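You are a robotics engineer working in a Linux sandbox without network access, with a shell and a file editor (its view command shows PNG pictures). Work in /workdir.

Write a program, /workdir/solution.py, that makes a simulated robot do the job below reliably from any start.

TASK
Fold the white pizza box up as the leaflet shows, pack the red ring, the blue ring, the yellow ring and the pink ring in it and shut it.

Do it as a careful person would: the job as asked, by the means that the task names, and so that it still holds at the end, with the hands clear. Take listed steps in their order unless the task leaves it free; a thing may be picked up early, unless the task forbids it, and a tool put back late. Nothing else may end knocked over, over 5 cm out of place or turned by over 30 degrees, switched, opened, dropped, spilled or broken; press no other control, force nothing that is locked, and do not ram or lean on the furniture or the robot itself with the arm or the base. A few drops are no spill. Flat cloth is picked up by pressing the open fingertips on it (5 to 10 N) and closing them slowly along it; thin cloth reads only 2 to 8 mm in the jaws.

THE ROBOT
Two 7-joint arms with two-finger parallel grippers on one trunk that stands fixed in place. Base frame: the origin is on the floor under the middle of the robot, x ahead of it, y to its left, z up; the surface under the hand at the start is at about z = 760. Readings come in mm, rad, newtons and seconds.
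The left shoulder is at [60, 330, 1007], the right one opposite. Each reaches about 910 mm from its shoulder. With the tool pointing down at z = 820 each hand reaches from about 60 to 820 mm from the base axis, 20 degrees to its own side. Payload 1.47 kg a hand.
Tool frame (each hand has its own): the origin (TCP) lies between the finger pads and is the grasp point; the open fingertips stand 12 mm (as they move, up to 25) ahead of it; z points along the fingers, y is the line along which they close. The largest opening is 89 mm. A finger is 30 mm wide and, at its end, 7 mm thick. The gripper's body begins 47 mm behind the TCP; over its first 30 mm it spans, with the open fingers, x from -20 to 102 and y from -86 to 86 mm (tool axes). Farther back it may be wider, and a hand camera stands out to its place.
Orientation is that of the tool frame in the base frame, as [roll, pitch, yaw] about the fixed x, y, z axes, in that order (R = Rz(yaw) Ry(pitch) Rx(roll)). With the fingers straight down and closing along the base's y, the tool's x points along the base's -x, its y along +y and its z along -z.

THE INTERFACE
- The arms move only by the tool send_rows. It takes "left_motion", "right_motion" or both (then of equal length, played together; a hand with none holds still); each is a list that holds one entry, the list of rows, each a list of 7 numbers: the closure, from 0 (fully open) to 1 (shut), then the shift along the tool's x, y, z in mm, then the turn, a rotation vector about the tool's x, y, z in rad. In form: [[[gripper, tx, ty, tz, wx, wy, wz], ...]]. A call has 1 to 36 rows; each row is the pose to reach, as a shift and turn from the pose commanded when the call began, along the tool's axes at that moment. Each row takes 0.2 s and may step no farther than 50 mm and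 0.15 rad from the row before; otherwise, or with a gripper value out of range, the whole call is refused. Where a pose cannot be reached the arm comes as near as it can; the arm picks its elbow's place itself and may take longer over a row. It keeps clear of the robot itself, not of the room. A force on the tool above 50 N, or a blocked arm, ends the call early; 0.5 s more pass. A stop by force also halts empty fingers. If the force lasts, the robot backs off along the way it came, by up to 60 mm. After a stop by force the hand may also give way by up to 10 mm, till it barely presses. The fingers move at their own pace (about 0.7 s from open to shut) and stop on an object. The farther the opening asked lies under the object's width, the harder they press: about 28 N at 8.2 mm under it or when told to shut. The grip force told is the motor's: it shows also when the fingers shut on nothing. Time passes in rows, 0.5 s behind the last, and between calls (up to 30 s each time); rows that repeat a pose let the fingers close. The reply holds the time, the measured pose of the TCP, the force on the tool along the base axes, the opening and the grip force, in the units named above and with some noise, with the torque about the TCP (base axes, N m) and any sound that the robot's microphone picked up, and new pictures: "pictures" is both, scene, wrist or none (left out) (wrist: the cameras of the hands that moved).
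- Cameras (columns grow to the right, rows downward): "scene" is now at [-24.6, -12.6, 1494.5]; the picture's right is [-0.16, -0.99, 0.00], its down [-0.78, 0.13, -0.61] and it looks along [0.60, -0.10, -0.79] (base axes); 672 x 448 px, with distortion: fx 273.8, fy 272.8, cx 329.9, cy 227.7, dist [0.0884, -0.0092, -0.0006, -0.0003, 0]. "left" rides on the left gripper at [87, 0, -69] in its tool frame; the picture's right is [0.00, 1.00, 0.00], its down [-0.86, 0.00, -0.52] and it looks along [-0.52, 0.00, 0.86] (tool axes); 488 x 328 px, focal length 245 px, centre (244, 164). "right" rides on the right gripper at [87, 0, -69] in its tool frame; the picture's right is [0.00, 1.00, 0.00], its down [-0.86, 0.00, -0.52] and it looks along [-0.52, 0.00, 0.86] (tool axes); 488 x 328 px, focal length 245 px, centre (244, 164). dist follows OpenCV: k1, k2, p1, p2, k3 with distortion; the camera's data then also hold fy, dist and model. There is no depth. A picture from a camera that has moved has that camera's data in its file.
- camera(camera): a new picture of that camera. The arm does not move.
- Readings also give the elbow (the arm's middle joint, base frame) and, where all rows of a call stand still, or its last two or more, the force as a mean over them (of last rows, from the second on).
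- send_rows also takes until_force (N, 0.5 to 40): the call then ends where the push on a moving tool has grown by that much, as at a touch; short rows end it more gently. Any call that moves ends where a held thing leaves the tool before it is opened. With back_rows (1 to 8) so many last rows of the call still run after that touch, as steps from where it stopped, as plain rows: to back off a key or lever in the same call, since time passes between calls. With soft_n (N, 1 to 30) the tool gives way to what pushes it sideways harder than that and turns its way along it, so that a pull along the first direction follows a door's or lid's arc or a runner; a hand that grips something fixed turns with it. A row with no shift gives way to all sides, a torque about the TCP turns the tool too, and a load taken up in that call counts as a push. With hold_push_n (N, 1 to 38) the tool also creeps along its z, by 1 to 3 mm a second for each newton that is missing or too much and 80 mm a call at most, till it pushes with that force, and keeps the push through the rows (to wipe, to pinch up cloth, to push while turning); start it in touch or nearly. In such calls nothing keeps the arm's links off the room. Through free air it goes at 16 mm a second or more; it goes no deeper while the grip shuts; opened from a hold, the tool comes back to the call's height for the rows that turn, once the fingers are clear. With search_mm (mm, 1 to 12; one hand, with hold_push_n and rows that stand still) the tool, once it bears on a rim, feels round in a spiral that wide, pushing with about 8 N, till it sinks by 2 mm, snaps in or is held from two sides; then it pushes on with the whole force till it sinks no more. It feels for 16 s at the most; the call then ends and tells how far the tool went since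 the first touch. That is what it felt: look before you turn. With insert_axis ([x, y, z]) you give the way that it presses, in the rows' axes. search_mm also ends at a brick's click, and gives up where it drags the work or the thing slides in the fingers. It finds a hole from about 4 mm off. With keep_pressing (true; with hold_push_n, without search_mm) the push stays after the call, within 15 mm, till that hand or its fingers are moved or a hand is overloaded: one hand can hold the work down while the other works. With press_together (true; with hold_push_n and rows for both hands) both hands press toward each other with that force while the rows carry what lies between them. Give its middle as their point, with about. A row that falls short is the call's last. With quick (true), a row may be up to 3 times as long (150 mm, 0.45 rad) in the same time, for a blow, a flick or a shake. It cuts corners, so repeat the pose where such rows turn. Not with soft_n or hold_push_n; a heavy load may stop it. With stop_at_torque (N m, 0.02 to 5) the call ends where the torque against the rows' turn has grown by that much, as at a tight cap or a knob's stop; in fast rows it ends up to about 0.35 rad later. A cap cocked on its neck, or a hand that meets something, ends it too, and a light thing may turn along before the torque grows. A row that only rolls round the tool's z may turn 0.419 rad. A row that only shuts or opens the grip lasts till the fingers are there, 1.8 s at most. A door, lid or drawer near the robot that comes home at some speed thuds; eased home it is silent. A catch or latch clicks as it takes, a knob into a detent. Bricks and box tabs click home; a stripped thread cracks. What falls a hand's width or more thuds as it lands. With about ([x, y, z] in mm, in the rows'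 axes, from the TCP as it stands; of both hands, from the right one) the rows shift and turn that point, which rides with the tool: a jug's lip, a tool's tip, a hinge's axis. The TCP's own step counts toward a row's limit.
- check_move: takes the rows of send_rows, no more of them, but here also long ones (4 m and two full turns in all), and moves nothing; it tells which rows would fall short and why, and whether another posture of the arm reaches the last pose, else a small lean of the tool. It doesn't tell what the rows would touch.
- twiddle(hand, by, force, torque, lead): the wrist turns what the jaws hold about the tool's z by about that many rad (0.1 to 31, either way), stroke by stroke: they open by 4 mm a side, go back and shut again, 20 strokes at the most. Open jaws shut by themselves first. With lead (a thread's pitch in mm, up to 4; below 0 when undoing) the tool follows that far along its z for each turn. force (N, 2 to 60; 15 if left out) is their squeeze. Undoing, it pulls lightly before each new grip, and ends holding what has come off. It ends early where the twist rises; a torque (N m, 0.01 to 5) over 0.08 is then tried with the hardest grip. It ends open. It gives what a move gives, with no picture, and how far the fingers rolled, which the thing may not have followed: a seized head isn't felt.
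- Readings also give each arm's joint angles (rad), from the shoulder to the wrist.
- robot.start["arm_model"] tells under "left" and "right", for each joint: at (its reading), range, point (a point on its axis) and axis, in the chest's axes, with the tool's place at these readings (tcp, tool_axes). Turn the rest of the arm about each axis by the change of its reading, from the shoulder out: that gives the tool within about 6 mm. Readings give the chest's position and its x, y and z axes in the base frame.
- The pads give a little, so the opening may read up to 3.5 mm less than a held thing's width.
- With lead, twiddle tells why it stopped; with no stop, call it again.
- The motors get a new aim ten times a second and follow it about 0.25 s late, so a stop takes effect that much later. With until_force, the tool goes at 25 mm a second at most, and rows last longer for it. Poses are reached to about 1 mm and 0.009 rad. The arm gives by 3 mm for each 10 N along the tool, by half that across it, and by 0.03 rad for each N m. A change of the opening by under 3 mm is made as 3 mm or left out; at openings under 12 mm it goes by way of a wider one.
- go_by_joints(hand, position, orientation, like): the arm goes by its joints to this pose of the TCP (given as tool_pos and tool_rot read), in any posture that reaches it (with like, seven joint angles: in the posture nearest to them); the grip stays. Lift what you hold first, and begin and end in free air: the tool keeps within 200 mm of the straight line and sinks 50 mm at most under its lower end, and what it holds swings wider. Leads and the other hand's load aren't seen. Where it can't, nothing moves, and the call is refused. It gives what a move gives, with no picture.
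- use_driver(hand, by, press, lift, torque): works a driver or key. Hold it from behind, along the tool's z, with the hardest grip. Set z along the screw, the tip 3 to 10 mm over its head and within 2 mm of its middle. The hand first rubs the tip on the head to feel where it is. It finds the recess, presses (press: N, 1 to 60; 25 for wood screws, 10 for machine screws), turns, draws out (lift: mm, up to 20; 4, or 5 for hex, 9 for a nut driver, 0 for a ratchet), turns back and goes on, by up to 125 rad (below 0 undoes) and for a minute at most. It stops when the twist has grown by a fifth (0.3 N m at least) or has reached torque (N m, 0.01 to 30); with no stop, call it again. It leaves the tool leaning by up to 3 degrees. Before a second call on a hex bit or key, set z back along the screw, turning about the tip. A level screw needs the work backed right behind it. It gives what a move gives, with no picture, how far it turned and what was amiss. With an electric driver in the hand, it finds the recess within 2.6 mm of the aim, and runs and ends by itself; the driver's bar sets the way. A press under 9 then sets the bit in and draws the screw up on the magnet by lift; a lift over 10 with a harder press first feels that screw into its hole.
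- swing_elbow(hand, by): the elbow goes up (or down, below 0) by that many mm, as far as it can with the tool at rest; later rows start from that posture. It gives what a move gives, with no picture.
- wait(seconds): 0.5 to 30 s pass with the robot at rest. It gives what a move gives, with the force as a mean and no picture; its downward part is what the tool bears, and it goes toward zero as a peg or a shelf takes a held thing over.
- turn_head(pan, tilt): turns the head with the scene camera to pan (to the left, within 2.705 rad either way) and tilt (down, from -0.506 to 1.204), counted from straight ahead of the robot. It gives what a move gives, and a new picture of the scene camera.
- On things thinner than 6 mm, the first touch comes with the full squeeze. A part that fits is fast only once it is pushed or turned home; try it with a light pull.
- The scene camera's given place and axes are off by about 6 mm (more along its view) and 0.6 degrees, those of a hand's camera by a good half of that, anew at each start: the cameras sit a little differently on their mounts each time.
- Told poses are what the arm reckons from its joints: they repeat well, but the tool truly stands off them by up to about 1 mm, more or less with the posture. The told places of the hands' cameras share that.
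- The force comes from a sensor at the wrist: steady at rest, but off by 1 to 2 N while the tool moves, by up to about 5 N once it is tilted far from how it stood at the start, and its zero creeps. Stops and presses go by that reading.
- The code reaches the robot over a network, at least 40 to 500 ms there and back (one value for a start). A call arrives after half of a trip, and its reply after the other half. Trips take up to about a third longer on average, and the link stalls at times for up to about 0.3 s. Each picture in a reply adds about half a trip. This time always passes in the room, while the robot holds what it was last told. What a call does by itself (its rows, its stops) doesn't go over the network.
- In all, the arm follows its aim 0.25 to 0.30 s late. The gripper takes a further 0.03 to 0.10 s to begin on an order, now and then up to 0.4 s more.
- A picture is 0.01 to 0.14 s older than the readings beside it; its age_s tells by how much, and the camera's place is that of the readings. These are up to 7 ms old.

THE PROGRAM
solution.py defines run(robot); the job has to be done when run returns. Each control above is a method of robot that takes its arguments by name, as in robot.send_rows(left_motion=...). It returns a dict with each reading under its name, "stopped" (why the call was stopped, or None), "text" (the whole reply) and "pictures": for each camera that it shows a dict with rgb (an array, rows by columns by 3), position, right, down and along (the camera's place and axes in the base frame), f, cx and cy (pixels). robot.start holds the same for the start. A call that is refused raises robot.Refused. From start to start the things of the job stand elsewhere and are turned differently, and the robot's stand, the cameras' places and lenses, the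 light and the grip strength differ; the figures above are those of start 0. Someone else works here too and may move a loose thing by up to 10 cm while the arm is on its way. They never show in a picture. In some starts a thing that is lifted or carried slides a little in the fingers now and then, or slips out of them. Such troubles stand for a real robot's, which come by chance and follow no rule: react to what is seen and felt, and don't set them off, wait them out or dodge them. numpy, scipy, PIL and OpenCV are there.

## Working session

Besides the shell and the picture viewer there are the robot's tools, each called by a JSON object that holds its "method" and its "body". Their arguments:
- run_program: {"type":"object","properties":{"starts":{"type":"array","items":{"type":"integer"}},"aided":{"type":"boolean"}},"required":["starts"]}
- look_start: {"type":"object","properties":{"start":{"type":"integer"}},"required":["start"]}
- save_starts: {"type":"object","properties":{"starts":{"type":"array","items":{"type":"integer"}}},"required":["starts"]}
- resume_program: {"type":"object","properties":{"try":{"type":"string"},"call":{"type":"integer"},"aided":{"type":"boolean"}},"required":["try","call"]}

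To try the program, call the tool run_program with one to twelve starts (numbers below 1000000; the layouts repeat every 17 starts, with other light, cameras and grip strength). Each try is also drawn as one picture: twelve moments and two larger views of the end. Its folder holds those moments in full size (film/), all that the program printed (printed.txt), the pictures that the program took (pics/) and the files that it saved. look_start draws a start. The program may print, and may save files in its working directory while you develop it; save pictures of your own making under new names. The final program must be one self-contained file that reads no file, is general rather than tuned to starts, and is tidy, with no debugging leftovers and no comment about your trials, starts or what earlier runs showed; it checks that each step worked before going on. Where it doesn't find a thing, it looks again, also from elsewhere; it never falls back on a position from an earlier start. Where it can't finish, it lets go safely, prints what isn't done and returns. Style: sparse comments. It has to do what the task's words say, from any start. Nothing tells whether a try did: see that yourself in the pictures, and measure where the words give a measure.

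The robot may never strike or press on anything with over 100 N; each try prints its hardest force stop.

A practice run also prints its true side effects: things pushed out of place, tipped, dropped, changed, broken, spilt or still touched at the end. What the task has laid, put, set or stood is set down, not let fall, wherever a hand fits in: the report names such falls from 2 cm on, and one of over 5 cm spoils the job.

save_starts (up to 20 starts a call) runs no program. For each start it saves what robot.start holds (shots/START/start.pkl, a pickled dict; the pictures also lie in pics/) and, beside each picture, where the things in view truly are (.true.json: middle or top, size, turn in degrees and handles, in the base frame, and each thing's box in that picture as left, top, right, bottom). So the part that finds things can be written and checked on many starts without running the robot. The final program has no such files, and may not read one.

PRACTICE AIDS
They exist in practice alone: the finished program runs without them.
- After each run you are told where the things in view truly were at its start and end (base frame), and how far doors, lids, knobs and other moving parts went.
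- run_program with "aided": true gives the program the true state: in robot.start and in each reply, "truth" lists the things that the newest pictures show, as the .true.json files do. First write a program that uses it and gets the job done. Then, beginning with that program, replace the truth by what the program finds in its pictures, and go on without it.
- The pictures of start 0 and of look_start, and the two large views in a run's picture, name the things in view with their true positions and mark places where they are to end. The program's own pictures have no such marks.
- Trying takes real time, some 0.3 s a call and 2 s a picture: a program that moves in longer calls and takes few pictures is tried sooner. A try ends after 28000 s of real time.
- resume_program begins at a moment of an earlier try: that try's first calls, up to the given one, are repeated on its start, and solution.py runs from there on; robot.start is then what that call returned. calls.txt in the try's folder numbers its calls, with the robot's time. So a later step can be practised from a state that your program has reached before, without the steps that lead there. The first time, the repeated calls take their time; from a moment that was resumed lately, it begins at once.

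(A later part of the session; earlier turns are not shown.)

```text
truly, parts that move: white pizza box left side turns from 90 (shut) to 0 (open) degrees: 0 at the start, 0 to 144.6 on the way, 89.7 at the end; white pizza box left back ear turns from 90 (shut) to 0 (open) degrees: 0 at the start, -23.5 to 149.5 on the way, 89.5 at the end; white pizza box left front ear turns from 90 (shut) to 0 (open) degrees: -0 at the start, -23.5 to 153.2 on the way, 89.6 at the end; white pizza box left lid wing turns from 90 (shut) to 0 (open) degrees: 0 at the start, 0 to 151.3 on the way, 89.4 at the end; white pizza box back wall turns from 90 (shut) to 0 (open) degrees: -0 at the start, -0.2 to 90.5 on the way, 87.5 at the end; white pizza box front wall turns from 90 (shut) to 0 (open) degrees: -0 at the start, -0 to 91 on the way, 89.4 at the end; white pizza box wall top turns from 90 (shut) to 0 (open) degrees: -0 at the start, -0 to 98.2 on the way, 90.1 at the end; white pizza box inner wall turns from 90 (shut) to 0 (open) degrees: -0 at the start, -0 to 108 on the way, 89.1 at the end

start 115: the program ran to its end; ended at 574 s after 259 calls; force stops 0; side effects: none; picture: runs/052_start115/film.png
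truly, at the start (base frame, mm): white pizza box middle [600.0, 99.0, 761.0], turned 2.0 degrees; red ring middle [506.0, -163.0, 780.0], turned -133.0 degrees; white pizza box inside top [599.0, 100.0, 763.0], turned 2.0 degrees; blue ring middle [448.0, -225.0, 780.0], turned -133.0 degrees; yellow ring middle [568.0, -221.0, 780.0], turned -133.0 degrees; pink ring middle [510.0, -283.0, 780.0], turned -133.0 degrees; white pizza box left side middle [499.0, 94.0, 761.0], turned to 0.0 degrees (shut 90.0, open 0.0); white pizza box left back ear middle [495.0, 194.0, 761.0], turned to 0.0 degrees (shut 90.0, open 0.0); white pizza box left front ear middle [504.0, -8.0, 761.0], turned to -0.0 degrees (shut 90.0, open 0.0); napkin ring board middle [508.0, -223.0, 766.0], turned -133.0 degrees; white pizza box back wall middle [595.0, 199.0, 761.0], turned to -0.0 degrees (shut 90.0, open 0.0); white pizza box front wall middle [604.0, -2.0, 761.0], turned to -0.0 degrees (shut 90.0, open 0.0); white pizza box left lid wing middle [501.0, 294.0, 761.0], turned to 0.0 degrees (shut 90.0, open 0.0); white pizza box wall top middle [605.0, -29.0, 761.0], turned to -0.0 degrees (shut 90.0, open 0.0); white pizza box inner wall middle [606.0, -56.0, 761.0], turned to -0.0 degrees (shut 90.0, open 0.0); white pizza box lid middle [591.0, 295.0, 761.0], turned to -0.0 degrees (shut 90.0, open 0.0)
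truly, at the end (base frame, mm): white pizza box middle [526.0, 94.0, 761.0], turned 2.0 degrees; white pizza box inside top [525.0, 96.0, 763.0], turned 2.0 degrees; white pizza box lid middle [525.0, 102.0, 806.0], turned to 94.9 degrees (shut 90.0, open 0.0); white pizza box left lid wing middle [453.0, 97.0, 788.0], turned to 88.6 degrees (shut 90.0, open 0.0); white pizza box left side middle [449.0, 92.0, 786.0], turned to 89.7 degrees (shut 90.0, open 0.0); white pizza box wall top middle [528.0, 21.0, 810.0], turned to 90.5 degrees (shut 90.0, open 0.0); white pizza box left back ear middle [473.0, 166.0, 786.0], turned to 89.5 degrees (shut 90.0, open 0.0); white pizza box inner wall middle [528.0, 25.0, 786.0], turned to 88.6 degrees (shut 90.0, open 0.0); white pizza box lid flap middle [528.0, 29.0, 784.0], turned to 84.7 degrees (shut 90.0, open 0.0); white pizza box front wall middle [528.0, 18.0, 786.0], turned to 89.4 degrees (shut 90.0, open 0.0); white pizza box back wall middle [523.0, 172.0, 786.0], turned to 87.5 degrees (shut 90.0, open 0.0); white pizza box right lid wing middle [596.0, 102.0, 788.0], turned to 94.6 degrees (shut 90.0, open 0.0); white pizza box right back ear middle [573.0, 170.0, 786.0], turned to 89.4 degrees (shut 90.0, open 0.0); white pizza box right side middle [602.0, 97.0, 786.0], turned to 89.7 degrees (shut 90.0, open 0.0); napkin ring board middle [508.0, -223.0, 766.0], turned -133.0 degrees; mixing cup middle [832.0, 458.0, 795.0], turned -90.0 degrees
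truly, parts that move: white pizza box left side turns from 90 (shut) to 0 (open) degrees: 0 at the start, 0 to 144.7 on the way, 89.7 at the end; white pizza box left back ear turns from 90 (shut) to 0 (open) degrees: 0 at the start, -23.9 to 149.5 on the way, 89.5 at the end; white pizza box left front ear turns from 90 (shut) to 0 (open) degrees: -0 at the start, -24 to 150.5 on the way, 89.6 at the end; white pizza box back wall turns from 90 (shut) to 0 (open) degrees: -0 at the start, -0.2 to 90.5 on the way, 87.5 at the end; white pizza box front wall turns from 90 (shut) to 0 (open) degrees: -0 at the start, -0 to 90.9 on the way, 89.4 at the end; white pizza box left lid wing turns from 90 (shut) to 0 (open) degrees: 0 at the start, 0 to 149.8 on the way, 88.6 at the end; white pizza box wall top turns from 90 (shut) to 0 (open) degrees: -0 at the start, -0 to 98.4 on the way, 90.5 at the end; white pizza box inner wall turns from 90 (shut) to 0 (open) degrees: -0 at the start, -0 to 106.8 on the way, 88.6 at the end

start 116: the program ran to its end; ended at 622 s after 264 calls; force stops 0; side effects: none; picture: runs/052_start116/film.png
truly, at the start (base frame, mm): white pizza box middle [590.0, 56.0, 761.0], turned 0.0 degrees; red ring middle [520.0, -234.0, 780.0], turned -145.0 degrees; white pizza box inside top [590.0, 58.0, 763.0], turned 0.0 degrees; blue ring middle [450.0, -283.0, 780.0], turned -145.0 degrees; yellow ring middle [569.0, -303.0, 780.0], turned -145.0 degrees; pink ring middle [500.0, -352.0, 780.0], turned -145.0 degrees; white pizza box left side middle [489.0, 56.0, 761.0], turned to 0.0 degrees (shut 90.0, open 0.0); white pizza box left front ear middle [489.0, -46.0, 761.0], turned to -0.0 degrees (shut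 90.0, open 0.0); white pizza box front wall middle [590.0, -44.0, 761.0], turned to -0.0 degrees (shut 90.0, open 0.0); white pizza box wall top middle [590.0, -72.0, 761.0], turned to -0.0 degrees (shut 90.0, open 0.0); white pizza box left back ear middle [490.0, 157.0, 761.0], turned to 0.0 degrees (shut 90.0, open 0.0); white pizza box inner wall middle [590.0, -99.0, 761.0], turned to -0.0 degrees (shut 90.0, open 0.0); white pizza box back wall middle [590.0, 157.0, 761.0], turned to -0.0 degrees (shut 90.0, open 0.0); white pizza box right side middle [691.0, 56.0, 761.0], turned to 0.0 degrees (shut 90.0, open 0.0); white pizza box right front ear middle [691.0, -46.0, 761.0], turned to -0.0 degrees (shut 90.0, open 0.0); white pizza box left lid wing middle [500.0, 256.0, 761.0], turned to 0.0 degrees (shut 90.0, open 0.0)
truly, at the end (base frame, mm): white pizza box middle [518.0, 57.0, 761.0], turned -1.0 degrees; white pizza box inside top [518.0, 58.0, 763.0], turned -1.0 degrees; white pizza box lid middle [518.0, 64.0, 806.0], turned to 94.9 degrees (shut 90.0, open 0.0); white pizza box left lid wing middle [446.0, 63.0, 788.0], turned to 89.7 degrees (shut 90.0, open 0.0); white pizza box left side middle [441.0, 58.0, 786.0], turned to 89.7 degrees (shut 90.0, open 0.0); white pizza box wall top middle [517.0, -17.0, 810.0], turned to 90.3 degrees (shut 90.0, open 0.0); white pizza box left back ear middle [470.0, 131.0, 786.0], turned to 89.5 degrees (shut 90.0, open 0.0); white pizza box inner wall middle [517.0, -13.0, 786.0], turned to 88.9 degrees (shut 90.0, open 0.0); white pizza box lid flap middle [517.0, -8.0, 784.0], turned to 84.7 degrees (shut 90.0, open 0.0); white pizza box front wall middle [517.0, -20.0, 786.0], turned to 89.4 degrees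 (shut 90.0, open 0.0); white pizza box back wall middle [519.0, 134.0, 786.0], turned to 87.5 degrees (shut 90.0, open 0.0); white pizza box right lid wing middle [589.0, 60.0, 788.0], turned to 92.1 degrees (shut 90.0, open 0.0); white pizza box right back ear middle [569.0, 129.0, 786.0], turned to 89.5 degrees (shut 90.0, open 0.0); white pizza box right side middle [595.0, 55.0, 786.0], turned to 89.7 degrees (shut 90.0, open 0.0); mixing cup middle [832.0, 408.0, 795.0], turned -90.0 degrees; paint cup middle [820.0, 500.0, 790.0], turned -90.0 degrees
truly, parts that move: white pizza box left side turns from 90 (shut) to 0 (open) degrees: 0 at the start, 0 to 145.9 on the way, 89.7 at the end; white pizza box left front ear turns from 90 (shut) to 0 (open) degrees: -0 at the start, -27.2 to 149.4 on the way, 89.6 at the end; white pizza box front wall turns from 90 (shut) to 0 (open) degrees: -0 at the start, -0 to 90.8 on the way, 89.4 at the end; white pizza box wall top turns from 90 (shut) to 0 (open) degrees: -0 at the start, -0 to 99 on the way, 90.3 at the end; white pizza box left back ear turns from 90 (shut) to 0 (open) degrees: 0 at the start, -27.1 to 148.3 on the way, 89.5 at the end; white pizza box inner wall turns from 90 (shut) to 0 (open) degrees: -0 at the start, -0 to 107.9 on the way, 88.9 at the end; white pizza box back wall turns from 90 (shut) to 0 (open) degrees: -0 at the start, -0.2 to 90.5 on the way, 87.5 at the end; white pizza box right side turns from 90 (shut) to 0 (open) degrees: 0 at the start, -0.1 to 140.9 on the way, 89.7 at the end

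start 117: the program ran to its end; ended at 665 s after 268 calls; force stops 0; side effects: none; picture: runs/052_start117/film.png
truly, at the start (base frame, mm): white pizza box middle [540.0, 106.0, 761.0], turned 0.0 degrees; red ring middle [533.0, -147.0, 780.0], turned -109.0 degrees; white pizza box inside top [540.0, 108.0, 763.0], turned 0.0 degrees; blue ring middle [506.0, -228.0, 780.0], turned -109.0 degrees; yellow ring middle [614.0, -174.0, 780.0], turned -109.0 degrees; pink ring middle [587.0, -255.0, 780.0], turned -109.0 degrees; napkin ring board middle [560.0, -201.0, 766.0], turned -109.0 degrees; white pizza box left side middle [439.0, 106.0, 761.0], turned to 0.0 degrees (shut 90.0, open 0.0); white pizza box left front ear middle [439.0, 4.0, 761.0], turned to -0.0 degrees (shut 90.0, open 0.0); white pizza box left back ear middle [440.0, 206.0, 761.0], turned to 0.0 degrees (shut 90.0, open 0.0); white pizza box front wall middle [540.0, 5.0, 761.0], turned to -0.0 degrees (shut 90.0, open 0.0); drying box plug middle [770.0, -498.0, 920.0], turned 180.0 degrees; white pizza box inner wall middle [540.0, -49.0, 761.0], turned to -0.0 degrees (shut 90.0, open 0.0); white pizza box wall top middle [540.0, -22.0, 761.0], turned to -0.0 degrees (shut 90.0, open 0.0); white pizza box back wall middle [540.0, 207.0, 761.0], turned to -0.0 degrees (shut 90.0, open 0.0); white pizza box left lid wing middle [450.0, 306.0, 761.0], turned to 0.0 degrees (shut 90.0, open 0.0)
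truly, at the end (base frame, mm): white pizza box middle [516.0, 105.0, 761.0], turned 1.0 degrees; white pizza box inside top [516.0, 107.0, 763.0], turned 1.0 degrees; white pizza box lid middle [516.0, 112.0, 806.0], turned to 95.1 degrees (shut 90.0, open 0.0); white pizza box left lid wing middle [444.0, 109.0, 788.0], turned to 90.2 degrees (shut 90.0, open 0.0); white pizza box left side middle [440.0, 104.0, 786.0], turned to 89.7 degrees (shut 90.0, open 0.0); white pizza box wall top middle [517.0, 32.0, 809.0], turned to 93.1 degrees (shut 90.0, open 0.0); white pizza box left back ear middle [466.0, 178.0, 786.0], turned to 89.4 degrees (shut 90.0, open 0.0); white pizza box inner wall middle [517.0, 35.0, 785.0], turned to 86.0 degrees (shut 90.0, open 0.0); white pizza box lid flap middle [517.0, 40.0, 784.0], turned to 84.6 degrees (shut 90.0, open 0.0); white pizza box front wall middle [517.0, 28.0, 786.0], turned to 89.4 degrees (shut 90.0, open 0.0); white pizza box back wall middle [516.0, 183.0, 786.0], turned to 87.5 degrees (shut 90.0, open 0.0); white pizza box right lid wing middle [588.0, 111.0, 788.0], turned to 92.1 degrees (shut 90.0, open 0.0); white pizza box right back ear middle [565.0, 179.0, 786.0], turned to 89.4 degrees (shut 90.0, open 0.0); white pizza box right side middle [593.0, 106.0, 786.0], turned to 89.7 degrees (shut 90.0, open 0.0); mixing cup middle [782.0, 458.0, 795.0], turned -90.0 degrees; paint cup middle [770.0, 550.0, 790.0], turned -90.0 degrees
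truly, parts that move: white pizza box left side turns from 90 (shut) to 0 (open) degrees: 0 at the start, 0 to 145.9 on the way, 89.7 at the end; white pizza box left front ear turns from 90 (shut) to 0 (open) degrees: -0 at the start, -27.3 to 148.1 on the way, 89.6 at the end; white pizza box left back ear turns from 90 (shut) to 0 (open) degrees: 0 at the start, -27.2 to 147.4 on the way, 89.4 at the end; white pizza box front wall turns from 90 (shut) to 0 (open) degrees: -0 at the start, -0 to 90.7 on the way, 89.4 at the end; white pizza box inner wall turns from 90 (shut) to 0 (open) degrees: -0 at the start, -0 to 107.4 on the way, 86 at the end; white pizza box wall top turns from 90 (shut) to 0 (open) degrees: -0 at the start, -0 to 98.4 on the way, 93.1 at the end; white pizza box back wall turns from 90 (shut) to 0 (open) degrees: -0 at the start, -0.2 to 90.5 on the way, 87.5 at the end; white pizza box left lid wing turns from 90 (shut) to 0 (open) degrees: 0 at the start, 0 to 153 on the way, 90.2 at the end

start 118: the program ran to its end; ended at 594 s after 263 calls; force stops 0; side effects: none; picture: runs/052_start118/film.png
truly, at the start (base frame, mm): white pizza box middle [540.0, 106.0, 761.0], turned 0.0 degrees; red ring middle [553.0, -199.0, 780.0], turned 153.0 degrees; white pizza box inside top [540.0, 108.0, 763.0], turned 0.0 degrees; blue ring middle [477.0, -160.0, 780.0], turned 153.0 degrees; yellow ring middle [514.0, -274.0, 780.0], turned 153.0 degrees; pink ring middle [439.0, -236.0, 780.0], turned 153.0 degrees; white pizza box left side middle [439.0, 106.0, 761.0], turned to 0.0 degrees (shut 90.0, open 0.0); white pizza box left front ear middle [439.0, 4.0, 761.0], turned to -0.0 degrees (shut 90.0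, open 0.0); white pizza box left back ear middle [440.0, 206.0, 761.0], turned to 0.0 degrees (shut 90.0, open 0.0); white pizza box front wall middle [540.0, 5.0, 761.0], turned to -0.0 degrees (shut 90.0, open 0.0); white pizza box wall top middle [540.0, -22.0, 761.0], turned to -0.0 degrees (shut 90.0, open 0.0); white pizza box inner wall middle [540.0, -49.0, 761.0], turned to -0.0 degrees (shut 90.0, open 0.0); white pizza box back wall middle [540.0, 207.0, 761.0], turned to -0.0 degrees (shut 90.0, open 0.0); napkin ring board middle [496.0, -217.0, 766.0], turned 153.0 degrees; white pizza box left lid wing middle [450.0, 306.0, 761.0], turned to 0.0 degrees (shut 90.0, open 0.0); white pizza box right side middle [641.0, 106.0, 761.0], turned to 0.0 degrees (shut 90.0, open 0.0)
truly, at the end (base frame, mm): white pizza box middle [516.0, 103.0, 761.0], turned 2.0 degrees; white pizza box inside top [516.0, 104.0, 763.0], turned 2.0 degrees; white pizza box lid middle [516.0, 110.0, 807.0], turned to 94.8 degrees (shut 90.0, open 0.0); white pizza box left lid wing middle [444.0, 105.0, 788.0], turned to 90.9 degrees (shut 90.0, open 0.0); white pizza box left side middle [439.0, 100.0, 786.0], turned to 89.6 degrees (shut 90.0, open 0.0); white pizza box wall top middle [519.0, 29.0, 810.0], turned to 87.5 degrees (shut 90.0, open 0.0); white pizza box left back ear middle [464.0, 174.0, 786.0], turned to 89.5 degrees (shut 90.0, open 0.0); white pizza box inner wall middle [519.0, 33.0, 786.0], turned to 91.6 degrees (shut 90.0, open 0.0); white pizza box lid flap middle [518.0, 37.0, 784.0], turned to 84.9 degrees (shut 90.0, open 0.0); white pizza box front wall middle [519.0, 26.0, 786.0], turned to 89.4 degrees (shut 90.0, open 0.0); white pizza box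 back wall middle [513.0, 180.0, 786.0], turned to 87.5 degrees (shut 90.0, open 0.0); white pizza box right lid wing middle [587.0, 110.0, 788.0], turned to 93.0 degrees (shut 90.0, open 0.0); white pizza box right back ear middle [563.0, 178.0, 786.0], turned to 89.5 degrees (shut 90.0, open 0.0); white pizza box right side middle [593.0, 105.0, 786.0], turned to 89.6 degrees (shut 90.0, open 0.0); mixing cup middle [782.0, 458.0, 795.0], turned -90.0 degrees; napkin ring board middle [496.0, -217.0, 766.0], turned 153.0 degrees
truly, parts that move: white pizza box left side turns from 90 (shut) to 0 (open) degrees: 0 at the start, 0 to 146.6 on the way, 89.6 at the end; white pizza box left front ear turns from 90 (shut) to 0 (open) degrees: -0 at the start, -27.9 to 149.3 on the way, 89.6 at the end; white pizza box left back ear turns from 90 (shut) to 0 (open) degrees: 0 at the start, -27.9 to 148.6 on the way, 89.5 at the end; white pizza box front wall turns from 90 (shut) to 0 (open) degrees: -0 at the start, -0 to 90.7 on the way, 89.4 at the end; white pizza box wall top turns from 90 (shut) to 0 (open) degrees: -0 at the start, -0 to 98.1 on the way, 87.5 at the end; white pizza box inner wall turns from 90 (shut) to 0 (open) degrees: -0 at the start, -0 to 107.1 on the way, 91.6 at the end; white pizza box back wall turns from 90 (shut) to 0 (open) degrees: -0 at the start, -0.2 to 90.5 on the way, 87.5 at the end; white pizza box left lid wing turns from 90 (shut) to 0 (open) degrees: 0 at the start, 0 to 154.1 on the way, 90.9 at the end

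start 119: the program ran to its end; ended at 656 s after 276 calls; force stops 0; side effects: none; picture: runs/052_start119/film.png
truly, at the start (base frame, mm): white pizza box middle [594.0, 87.0, 761.0], turned 2.0 degrees; red ring middle [462.0, -287.0, 780.0], turned 28.0 degrees; white pizza box inside top [594.0, 89.0, 763.0], turned 2.0 degrees; blue ring middle [537.0, -248.0, 780.0], turned 28.0 degrees; yellow ring middle [423.0, -212.0, 780.0], turned 28.0 degrees; pink ring middle [498.0, -173.0, 780.0], turned 28.0 degrees; napkin ring board middle [480.0, -230.0, 766.0], turned 28.0 degrees; white pizza box left side middle [493.0, 83.0, 761.0], turned to 0.0 degrees (shut 90.0, open 0.0); white pizza box left back ear middle [489.0, 183.0, 761.0], turned to 0.0 degrees (shut 90.0, open 0.0); white pizza box left front ear middle [497.0, -19.0, 761.0], turned to -0.0 degrees (shut 90.0, open 0.0); white pizza box inner wall middle [600.0, -68.0, 761.0], turned to -0.0 degrees (shut 90.0, open 0.0); white pizza box left lid wing middle [496.0, 282.0, 761.0], turned to 0.0 degrees (shut 90.0, open 0.0); white pizza box wall top middle [599.0, -41.0, 761.0], turned to -0.0 degrees (shut 90.0, open 0.0); white pizza box back wall middle [590.0, 188.0, 761.0], turned to -0.0 degrees (shut 90.0, open 0.0); white pizza box front wall middle [598.0, -14.0, 761.0], turned to -0.0 degrees (shut 90.0, open 0.0); white pizza box lid middle [586.0, 283.0, 761.0], turned to -0.0 degrees (shut 90.0, open 0.0)
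truly, at the end (base frame, mm): white pizza box middle [524.0, 80.0, 761.0], turned 3.0 degrees; white pizza box inside top [524.0, 82.0, 763.0], turned 3.0 degrees; white pizza box lid middle [524.0, 88.0, 807.0], turned to 94.8 degrees (shut 90.0, open 0.0); white pizza box left lid wing middle [452.0, 82.0, 788.0], turned to 90.1 degrees (shut 90.0, open 0.0); white pizza box left side middle [447.0, 77.0, 786.0], turned to 89.6 degrees (shut 90.0, open 0.0); white pizza box wall top middle [528.0, 7.0, 810.0], turned to 87.8 degrees (shut 90.0, open 0.0); white pizza box left back ear middle [471.0, 151.0, 786.0], turned to 89.5 degrees (shut 90.0, open 0.0); white pizza box inner wall middle [527.0, 11.0, 786.0], turned to 91.3 degrees (shut 90.0, open 0.0); white pizza box lid flap middle [527.0, 15.0, 784.0], turned to 84.8 degrees (shut 90.0, open 0.0); white pizza box front wall middle [528.0, 4.0, 786.0], turned to 89.4 degrees (shut 90.0, open 0.0); white pizza box back wall middle [520.0, 158.0, 786.0], turned to 87.5 degrees (shut 90.0, open 0.0); white pizza box right lid wing middle [595.0, 89.0, 788.0], turned to 91.7 degrees (shut 90.0, open 0.0); white pizza box right back ear middle [570.0, 156.0, 786.0], turned to 89.5 degrees (shut 90.0, open 0.0); white pizza box right side middle [600.0, 84.0, 786.0], turned to 89.6 degrees (shut 90.0, open 0.0); napkin ring board middle [480.0, -230.0, 766.0], turned 28.0 degrees; mixing cup middle [832.0, 458.0, 795.0], turned -90.0 degrees
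truly, parts that move: white pizza box left side turns from 90 (shut) to 0 (open) degrees: 0 at the start, 0 to 146.5 on the way, 89.6 at the end; white pizza box left back ear turns from 90 (shut) to 0 (open) degrees: 0 at the start, -27.9 to 149.3 on the way, 89.5 at the end; white pizza box left front ear turns from 90 (shut) to 0 (open) degrees: -0 at the start, -27.9 to 148.6 on the way, 89.6 at the end; white pizza box inner wall turns from 90 (shut) to 0 (open) degrees: -0 at the start, -0 to 106.7 on the way, 91.3 at the end; white pizza box left lid wing turns from 90 (shut) to 0 (open) degrees: 0 at the start, 0 to 153 on the way, 90.1 at the end; white pizza box wall top turns from 90 (shut) to 0 (open) degrees: -0 at the start, -0 to 98.2 on the way, 87.8 at the end; white pizza box back wall turns from 90 (shut) to 0 (open) degrees: -0 at the start, -0.2 to 90.5 on the way, 87.5 at the end; white pizza box front wall turns from 90 (shut) to 0 (open) degrees: -0 at the start, -0 to 91 on the way, 89.4 at the end

start 120: the program ran to its end; ended at 576 s after 278 calls; force stops 0; side effects: none; picture: runs/052_start120/film.png
truly, at the start (base frame, mm): white pizza box middle [599.0, 0.0, 761.0], turned 3.0 degrees; red ring middle [683.0, -318.0, 780.0], turned 140.0 degrees; white pizza box inside top [599.0, 2.0, 763.0], turned 3.0 degrees; blue ring middle [618.0, -263.0, 780.0], turned 140.0 degrees; yellow ring middle [628.0, -383.0, 780.0], turned 140.0 degrees; pink ring middle [563.0, -328.0, 780.0], turned 140.0 degrees; white pizza box left back ear middle [493.0, 95.0, 761.0], turned to 0.0 degrees (shut 90.0, open 0.0); white pizza box left side middle [498.0, -5.0, 761.0], turned to 0.0 degrees (shut 90.0, open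 0.0); white pizza box left lid wing middle [498.0, 194.0, 761.0], turned to 0.0 degrees (shut 90.0, open 0.0); white pizza box back wall middle [593.0, 101.0, 761.0], turned to -0.0 degrees (shut 90.0, open 0.0); white pizza box lid middle [589.0, 196.0, 761.0], turned to -0.0 degrees (shut 90.0, open 0.0); white pizza box left front ear middle [504.0, -107.0, 761.0], turned to -0.0 degrees (shut 90.0, open 0.0); white pizza box front wall middle [604.0, -101.0, 761.0], turned to -0.0 degrees (shut 90.0, open 0.0); white pizza box right back ear middle [694.0, 105.0, 761.0], turned to 0.0 degrees (shut 90.0, open 0.0); white pizza box wall top middle [605.0, -128.0, 761.0], turned to -0.0 degrees (shut 90.0, open 0.0); white pizza box lid flap middle [584.0, 287.0, 761.0], turned to 0.0 degrees (shut 90.0, open 0.0)
truly, at the end (base frame, mm): white pizza box middle [527.0, -5.0, 761.0], turned 2.0 degrees; white pizza box inside top [527.0, -4.0, 763.0], turned 2.0 degrees; white pizza box lid middle [527.0, 2.0, 806.0], turned to 95.1 degrees (shut 90.0, open 0.0); white pizza box left lid wing middle [455.0, -4.0, 788.0], turned to 90.4 degrees (shut 90.0, open 0.0); white pizza box left side middle [450.0, -9.0, 786.0], turned to 89.7 degrees (shut 90.0, open 0.0); white pizza box wall top middle [530.0, -79.0, 809.0], turned to 91.7 degrees (shut 90.0, open 0.0); white pizza box left back ear middle [474.0, 66.0, 786.0], turned to 89.4 degrees (shut 90.0, open 0.0); white pizza box inner wall middle [530.0, -75.0, 786.0], turned to 87.4 degrees (shut 90.0, open 0.0); white pizza box lid flap middle [530.0, -71.0, 783.0], turned to 84.5 degrees (shut 90.0, open 0.0); white pizza box front wall middle [530.0, -82.0, 786.0], turned to 89.4 degrees (shut 90.0,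 open 0.0); white pizza box back wall middle [524.0, 72.0, 786.0], turned to 87.5 degrees (shut 90.0, open 0.0); white pizza box right lid wing middle [598.0, 2.0, 788.0], turned to 92.9 degrees (shut 90.0, open 0.0); white pizza box right back ear middle [573.0, 70.0, 786.0], turned to 89.4 degrees (shut 90.0, open 0.0); white pizza box right side middle [603.0, -2.0, 786.0], turned to 89.7 degrees (shut 90.0, open 0.0); mixing cup middle [832.0, 358.0, 795.0], turned -90.0 degrees; napkin ring board middle [623.0, -323.0, 766.0], turned 140.0 degrees
truly, parts that move: white pizza box left back ear turns from 90 (shut) to 0 (open) degrees: 0 at the start, -27.9 to 147.7 on the way, 89.4 at the end; white pizza box left side turns from 90 (shut) to 0 (open) degrees: 0 at the start, 0 to 146.5 on the way, 89.7 at the end; white pizza box left lid wing turns from 90 (shut) to 0 (open) degrees: 0 at the start, 0 to 154.3 on the way, 90.4 at the end; white pizza box back wall turns from 90 (shut) to 0 (open) degrees: -0 at the start, -0.2 to 90.5 on the way, 87.5 at the end; white pizza box lid turns from 90 (shut) to 0 (open) degrees: -0 at the start, -1.1 to 95.1 on the way, 95.1 at the end; white pizza box left front ear turns from 90 (shut) to 0 (open) degrees: -0 at the start, -27.9 to 148.8 on the way, 89.6 at the end; white pizza box front wall turns from 90 (shut) to 0 (open) degrees: -0 at the start, -0 to 90.7 on the way, 89.4 at the end; white pizza box right back ear turns from 90 (shut) to 0 (open) degrees: 0 at the start, -14.1 to 153.2 on the way, 89.4 at the end

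start 121: the program ran to its end; ended at 571 s after 261 calls; force stops 0; side effects: none; picture: runs/052_start121/film.png
truly, at the start (base frame, mm): white pizza box middle [496.0, 101.0, 761.0], turned -4.0 degrees; red ring middle [596.0, -243.0, 780.0], turned 81.0 degrees; white pizza box inside top [496.0, 103.0, 763.0], turned -4.0 degrees; blue ring middle [610.0, -159.0, 780.0], turned 81.0 degrees; yellow ring middle [512.0, -229.0, 780.0], turned 81.0 degrees; pink ring middle [526.0, -145.0, 780.0], turned 81.0 degrees; white pizza box left side middle [395.0, 108.0, 761.0], turned to 0.0 degrees (shut 90.0, open 0.0); white pizza box back wall middle [502.0, 202.0, 761.0], turned to -0.0 degrees (shut 90.0, open 0.0); white pizza box front wall middle [489.0, 0.0, 761.0], turned to -0.0 degrees (shut 90.0, open 0.0); white pizza box left back ear middle [402.0, 208.0, 761.0], turned to 0.0 degrees (shut 90.0, open 0.0); white pizza box left front ear middle [389.0, 5.0, 761.0], turned to -0.0 degrees (shut 90.0, open 0.0); white pizza box wall top middle [487.0, -27.0, 761.0], turned to -0.0 degrees (shut 90.0, open 0.0); white pizza box right side middle [596.0, 94.0, 761.0], turned to 0.0 degrees (shut 90.0, open 0.0); white pizza box inner wall middle [485.0, -54.0, 761.0], turned to -0.0 degrees (shut 90.0, open 0.0); white pizza box right back ear middle [602.0, 194.0, 761.0], turned to 0.0 degrees (shut 90.0, open 0.0); white pizza box right front ear middle [589.0, -8.0, 761.0], turned to -0.0 degrees (shut 90.0, open 0.0)
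truly, at the end (base frame, mm): white pizza box middle [497.0, 99.0, 761.0], turned -4.0 degrees; white pizza box inside top [497.0, 101.0, 763.0], turned -4.0 degrees; white pizza box lid middle [497.0, 106.0, 807.0], turned to 94.7 degrees (shut 90.0, open 0.0); white pizza box left lid wing middle [425.0, 109.0, 788.0], turned to 90.4 degrees (shut 90.0, open 0.0); white pizza box left side middle [420.0, 104.0, 786.0], turned to 89.6 degrees (shut 90.0, open 0.0); white pizza box wall top middle [492.0, 26.0, 810.0], turned to 86.4 degrees (shut 90.0, open 0.0); white pizza box left back ear middle [452.0, 176.0, 786.0], turned to 89.5 degrees (shut 90.0, open 0.0); white pizza box inner wall middle [492.0, 29.0, 786.0], turned to 92.8 degrees (shut 90.0, open 0.0); white pizza box lid flap middle [492.0, 34.0, 784.0], turned to 84.9 degrees (shut 90.0, open 0.0); white pizza box front wall middle [491.0, 22.0, 786.0], turned to 89.4 degrees (shut 90.0, open 0.0); white pizza box back wall middle [502.0, 176.0, 786.0], turned to 87.5 degrees (shut 90.0, open 0.0); white pizza box right lid wing middle [568.0, 99.0, 788.0], turned to 92.6 degrees (shut 90.0, open 0.0); white pizza box right back ear middle [551.0, 169.0, 786.0], turned to 89.5 degrees (shut 90.0, open 0.0); white pizza box right side middle [573.0, 94.0, 786.0], turned to 89.6 degrees (shut 90.0, open 0.0); mixing cup middle [732.0, 458.0, 795.0], turned -90.0 degrees; paint cup middle [720.0, 550.0, 790.0], turned -90.0 degrees
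truly, parts that move: white pizza box left side turns from 90 (shut) to 0 (open) degrees: 0 at the start, 0 to 145.9 on the way, 89.6 at the end; white pizza box back wall turns from 90 (shut) to 0 (open) degrees: -0 at the start, -0.2 to 90.5 on the way, 87.5 at the end; white pizza box front wall turns from 90 (shut) to 0 (open) degrees: -0 at the start, -0 to 91 on the way, 89.4 at the end; white pizza box left back ear turns from 90 (shut) to 0 (open) degrees: 0 at the start, -27.1 to 149.3 on the way, 89.5 at the end; white pizza box left front ear turns from 90 (shut) to 0 (open) degrees: -0 at the start, -27.2 to 150.7 on the way, 89.6 at the end; white pizza box wall top turns from 90 (shut) to 0 (open) degrees: -0 at the start, -0 to 98.9 on the way, 86.4 at the end; white pizza box right side turns from 90 (shut) to 0 (open) degrees: 0 at the start, 0 to 141.3 on the way, 89.6 at the end; white pizza box inner wall turns from 90 (shut) to 0 (open) degrees: -0 at the start, -0 to 107.4 on the way, 92.8 at the end

start 127: the program ran to its end; ended at 639 s after 265 calls; force stops 0; side effects: none; picture: runs/052_start127/film.png
truly, at the start (base frame, mm): white pizza box middle [598.0, 98.0, 761.0], turned 2.0 degrees; red ring middle [435.0, -207.0, 780.0], turned -87.0 degrees; white pizza box inside top [598.0, 100.0, 763.0], turned 2.0 degrees; blue ring middle [440.0, -292.0, 780.0], turned -87.0 degrees; yellow ring middle [520.0, -202.0, 780.0], turned -87.0 degrees; pink ring middle [524.0, -287.0, 780.0], turned -87.0 degrees; white pizza box left side middle [498.0, 94.0, 761.0], turned to 0.0 degrees (shut 90.0, open 0.0); white pizza box left back ear middle [494.0, 195.0, 761.0], turned to 0.0 degrees (shut 90.0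, open 0.0); napkin ring board middle [480.0, -247.0, 766.0], turned -87.0 degrees; white pizza box left front ear middle [501.0, -8.0, 761.0], turned to -0.0 degrees (shut 90.0, open 0.0); white pizza box back wall middle [595.0, 199.0, 761.0], turned to -0.0 degrees (shut 90.0, open 0.0); white pizza box left lid wing middle [501.0, 294.0, 761.0], turned to 0.0 degrees (shut 90.0, open 0.0); white pizza box front wall middle [602.0, -3.0, 761.0], turned to -0.0 degrees (shut 90.0, open 0.0); white pizza box lid middle [591.0, 294.0, 761.0], turned to -0.0 degrees (shut 90.0, open 0.0); white pizza box wall top middle [603.0, -30.0, 761.0], turned to -0.0 degrees (shut 90.0, open 0.0); white pizza box inner wall middle [604.0, -57.0, 761.0], turned to -0.0 degrees (shut 90.0, open 0.0)
truly, at the end (base frame, mm): white pizza box middle [526.0, 94.0, 761.0], turned 1.0 degrees; white pizza box inside top [526.0, 96.0, 763.0], turned 1.0 degrees; white pizza box lid middle [526.0, 101.0, 806.0], turned to 95.1 degrees (shut 90.0, open 0.0); white pizza box left lid wing middle [454.0, 97.0, 788.0], turned to 89.4 degrees (shut 90.0, open 0.0); white pizza box left side middle [449.0, 92.0, 786.0], turned to 89.7 degrees (shut 90.0, open 0.0); white pizza box wall top middle [528.0, 21.0, 809.0], turned to 93.8 degrees (shut 90.0, open 0.0); white pizza box left back ear middle [475.0, 167.0, 786.0], turned to 89.4 degrees (shut 90.0, open 0.0); white pizza box inner wall middle [528.0, 25.0, 785.0], turned to 85.4 degrees (shut 90.0, open 0.0); white pizza box lid flap middle [528.0, 29.0, 783.0], turned to 84.5 degrees (shut 90.0, open 0.0); white pizza box front wall middle [528.0, 18.0, 786.0], turned to 89.4 degrees (shut 90.0, open 0.0); white pizza box back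 wall middle [524.0, 172.0, 786.0], turned to 87.5 degrees (shut 90.0, open 0.0); white pizza box right lid wing middle [597.0, 101.0, 788.0], turned to 93.6 degrees (shut 90.0, open 0.0); white pizza box right back ear middle [574.0, 169.0, 786.0], turned to 89.4 degrees (shut 90.0, open 0.0); white pizza box right side middle [603.0, 96.0, 786.0], turned to 89.7 degrees (shut 90.0, open 0.0); mixing cup middle [832.0, 458.0, 795.0], turned -90.0 degrees; napkin ring board middle [480.0, -247.0, 766.0], turned -87.0 degrees
truly, parts that move: white pizza box left side turns from 90 (shut) to 0 (open) degrees: 0 at the start, 0 to 145 on the way, 89.7 at the end; white pizza box left back ear turns from 90 (shut) to 0 (open) degrees: 0 at the start, -24.6 to 145.6 on the way, 89.4 at the end; white pizza box left front ear turns from 90 (shut) to 0 (open) degrees: -0 at the start, -24.7 to 149.9 on the way, 89.6 at the end; white pizza box back wall turns from 90 (shut) to 0 (open) degrees: -0 at the start, -0.2 to 90.5 on the way, 87.5 at the end; white pizza box left lid wing turns from 90 (shut) to 0 (open) degrees: 0 at the start, 0 to 151 on the way, 89.4 at the end; white pizza box front wall turns from 90 (shut) to 0 (open) degrees: -0 at the start, -0 to 90.7 on the way, 89.4 at the end; white pizza box lid turns from 90 (shut) to 0 (open) degrees: -0 at the start, -1.1 to 95.1 on the way, 95.1 at the end; white pizza box wall top turns from 90 (shut) to 0 (open) degrees: -0 at the start, -0 to 98.7 on the way, 93.8 at the end

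start 128: the program ran to its end; ended at 614 s after 286 calls; force stops 0; side effects: none; picture: runs/052_start128/film.png
truly, at the start (base frame, mm): white pizza box middle [598.0, 102.0, 761.0], turned -3.0 degrees; red ring middle [706.0, -229.0, 780.0], turned 133.0 degrees; white pizza box inside top [598.0, 104.0, 763.0], turned -3.0 degrees; blue ring middle [649.0, -167.0, 780.0], turned 133.0 degrees; yellow ring middle [644.0, -287.0, 780.0], turned 133.0 degrees; pink ring middle [586.0, -225.0, 780.0], turned 133.0 degrees; white pizza box left side middle [498.0, 107.0, 761.0], turned to 0.0 degrees (shut 90.0, open 0.0); white pizza box left front ear middle [492.0, 5.0, 761.0], turned to -0.0 degrees (shut 90.0, open 0.0); white pizza box left back ear middle [503.0, 207.0, 761.0], turned to 0.0 degrees (shut 90.0, open 0.0); white pizza box front wall middle [593.0, 1.0, 761.0], turned to -0.0 degrees (shut 90.0, open 0.0); white pizza box left lid wing middle [518.0, 306.0, 761.0], turned to 0.0 degrees (shut 90.0, open 0.0); white pizza box back wall middle [603.0, 203.0, 761.0], turned to -0.0 degrees (shut 90.0, open 0.0); white pizza box wall top middle [591.0, -26.0, 761.0], turned to -0.0 degrees (shut 90.0, open 0.0); napkin ring board middle [646.0, -227.0, 766.0], turned 133.0 degrees; white pizza box inner wall middle [590.0, -53.0, 761.0], turned to -0.0 degrees (shut 90.0, open 0.0); white pizza box lid middle [608.0, 298.0, 761.0], turned to -0.0 degrees (shut 90.0, open 0.0)
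truly, at the end (base frame, mm): white pizza box middle [528.0, 104.0, 761.0], turned -1.0 degrees; white pizza box inside top [529.0, 106.0, 763.0], turned -1.0 degrees; white pizza box lid middle [529.0, 111.0, 806.0], turned to 95.1 degrees (shut 90.0, open 0.0); white pizza box left lid wing middle [456.0, 111.0, 788.0], turned to 89.1 degrees (shut 90.0, open 0.0); white pizza box left side middle [452.0, 106.0, 786.0], turned to 89.7 degrees (shut 90.0, open 0.0); white pizza box wall top middle [527.0, 31.0, 809.0], turned to 90.7 degrees (shut 90.0, open 0.0); white pizza box left back ear middle [481.0, 179.0, 786.0], turned to 89.5 degrees (shut 90.0, open 0.0); white pizza box inner wall middle [527.0, 35.0, 786.0], turned to 88.5 degrees (shut 90.0, open 0.0); white pizza box lid flap middle [527.0, 39.0, 783.0], turned to 84.5 degrees (shut 90.0, open 0.0); white pizza box front wall middle [526.0, 27.0, 786.0], turned to 89.4 degrees (shut 90.0, open 0.0); white pizza box back wall middle [530.0, 182.0, 786.0], turned to 87.5 degrees (shut 90.0, open 0.0); white pizza box right lid wing middle [600.0, 107.0, 788.0], turned to 92.7 degrees (shut 90.0, open 0.0); white pizza box right back ear middle [580.0, 176.0, 786.0], turned to 89.5 degrees (shut 90.0, open 0.0); white pizza box right side middle [605.0, 102.0, 786.0], turned to 89.7 degrees (shut 90.0, open 0.0); mixing cup middle [832.0, 458.0, 795.0], turned -90.0 degrees; paint cup middle [820.0, 550.0, 790.0], turned -90.0 degrees
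truly, parts that move: white pizza box left side turns from 90 (shut) to 0 (open) degrees: 0 at the start, 0 to 146.2 on the way, 89.7 at the end; white pizza box left front ear turns from 90 (shut) to 0 (open) degrees: -0 at the start, -27.9 to 147.1 on the way, 89.6 at the end; white pizza box left back ear turns from 90 (shut) to 0 (open) degrees: 0 at the start, -27.9 to 149.6 on the way, 89.5 at the end; white pizza box front wall turns from 90 (shut) to 0 (open) degrees: -0 at the start, -0 to 90.8 on the way, 89.4 at the end; white pizza box left lid wing turns from 90 (shut) to 0 (open) degrees: 0 at the start, 0 to 150.9 on the way, 89.1 at the end; white pizza box back wall turns from 90 (shut) to 0 (open) degrees: -0 at the start, -0.4 to 90.5 on the way, 87.5 at the end; white pizza box wall top turns from 90 (shut) to 0 (open) degrees: -0 at the start, -0 to 98.8 on the way, 90.7 at the end; white pizza box inner wall turns from 90 (shut) to 0 (open) degrees: -0 at the start, -0 to 107.5 on the way, 88.5 at the end
Trying the blue ring again: the arm was stopped: stopped in row 11 (right hand): the held thing left the tool; the commanded pose is now the measured one.
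```

```bash
cd /workdir
cat > /tmp/e.py <<'E'
import glob,cv2,numpy as np
T=[]
for d in sorted(glob.glob('/workdir/runs/052_start*')):
    f=sorted(glob.glob(d+'/pics/*_right.png'))
    a,b=(cv2.resize(cv2.imread(x)[:300,60:430],(222,180),interpolation=cv2.INTER_AREA) for x in (f[-3],f[-1]))
    cv2.putText(a,d[-3:],(4,16),0,0.6,(0,0,0),2); T.append(np.hstack([a,b]))
cv2.imwrite('/tmp/m.png',np.vstack([np.hstack(T[i:i+3]) for i in range(0,12,3)]))
E
python3 /tmp/e.py; cmp solution.py bak/final_052.py && echo same; cat runs/052_*/printed.txt | cut -c1-80
```

```text
same
Trying the blue ring again: the arm was stopped: stopped in row 11 (right hand):
```

View /tmp/m.png

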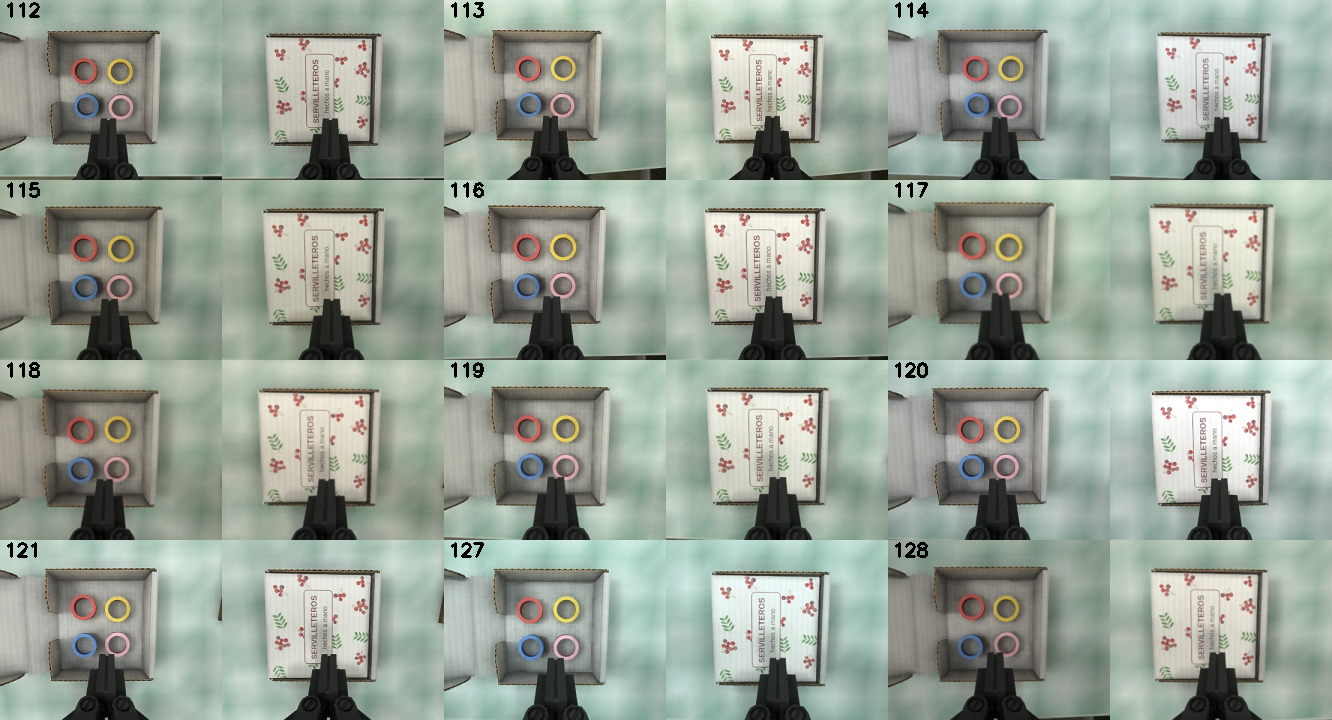

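```bash
cd /workdir && cmp solution.py bak/final_052.py && echo "identical to tested build" && python3 -m py_compile solution.py && echo compiles && wc -l solution.py && grep -nE "open\(|imwrite|np\.save|pickle|truth|\.load\(" solution.py; grep -nE "^import|^from" solution.py
```

```text
identical to tested build
compiles
1080 solution.py
6:import re
7:from contextlib import suppress
9:import cv2
10:import numpy as np
11:from scipy import ndimage
12:from scipy.optimize import least_squares
13:from scipy.spatial.transform import Rotation as Rot
```

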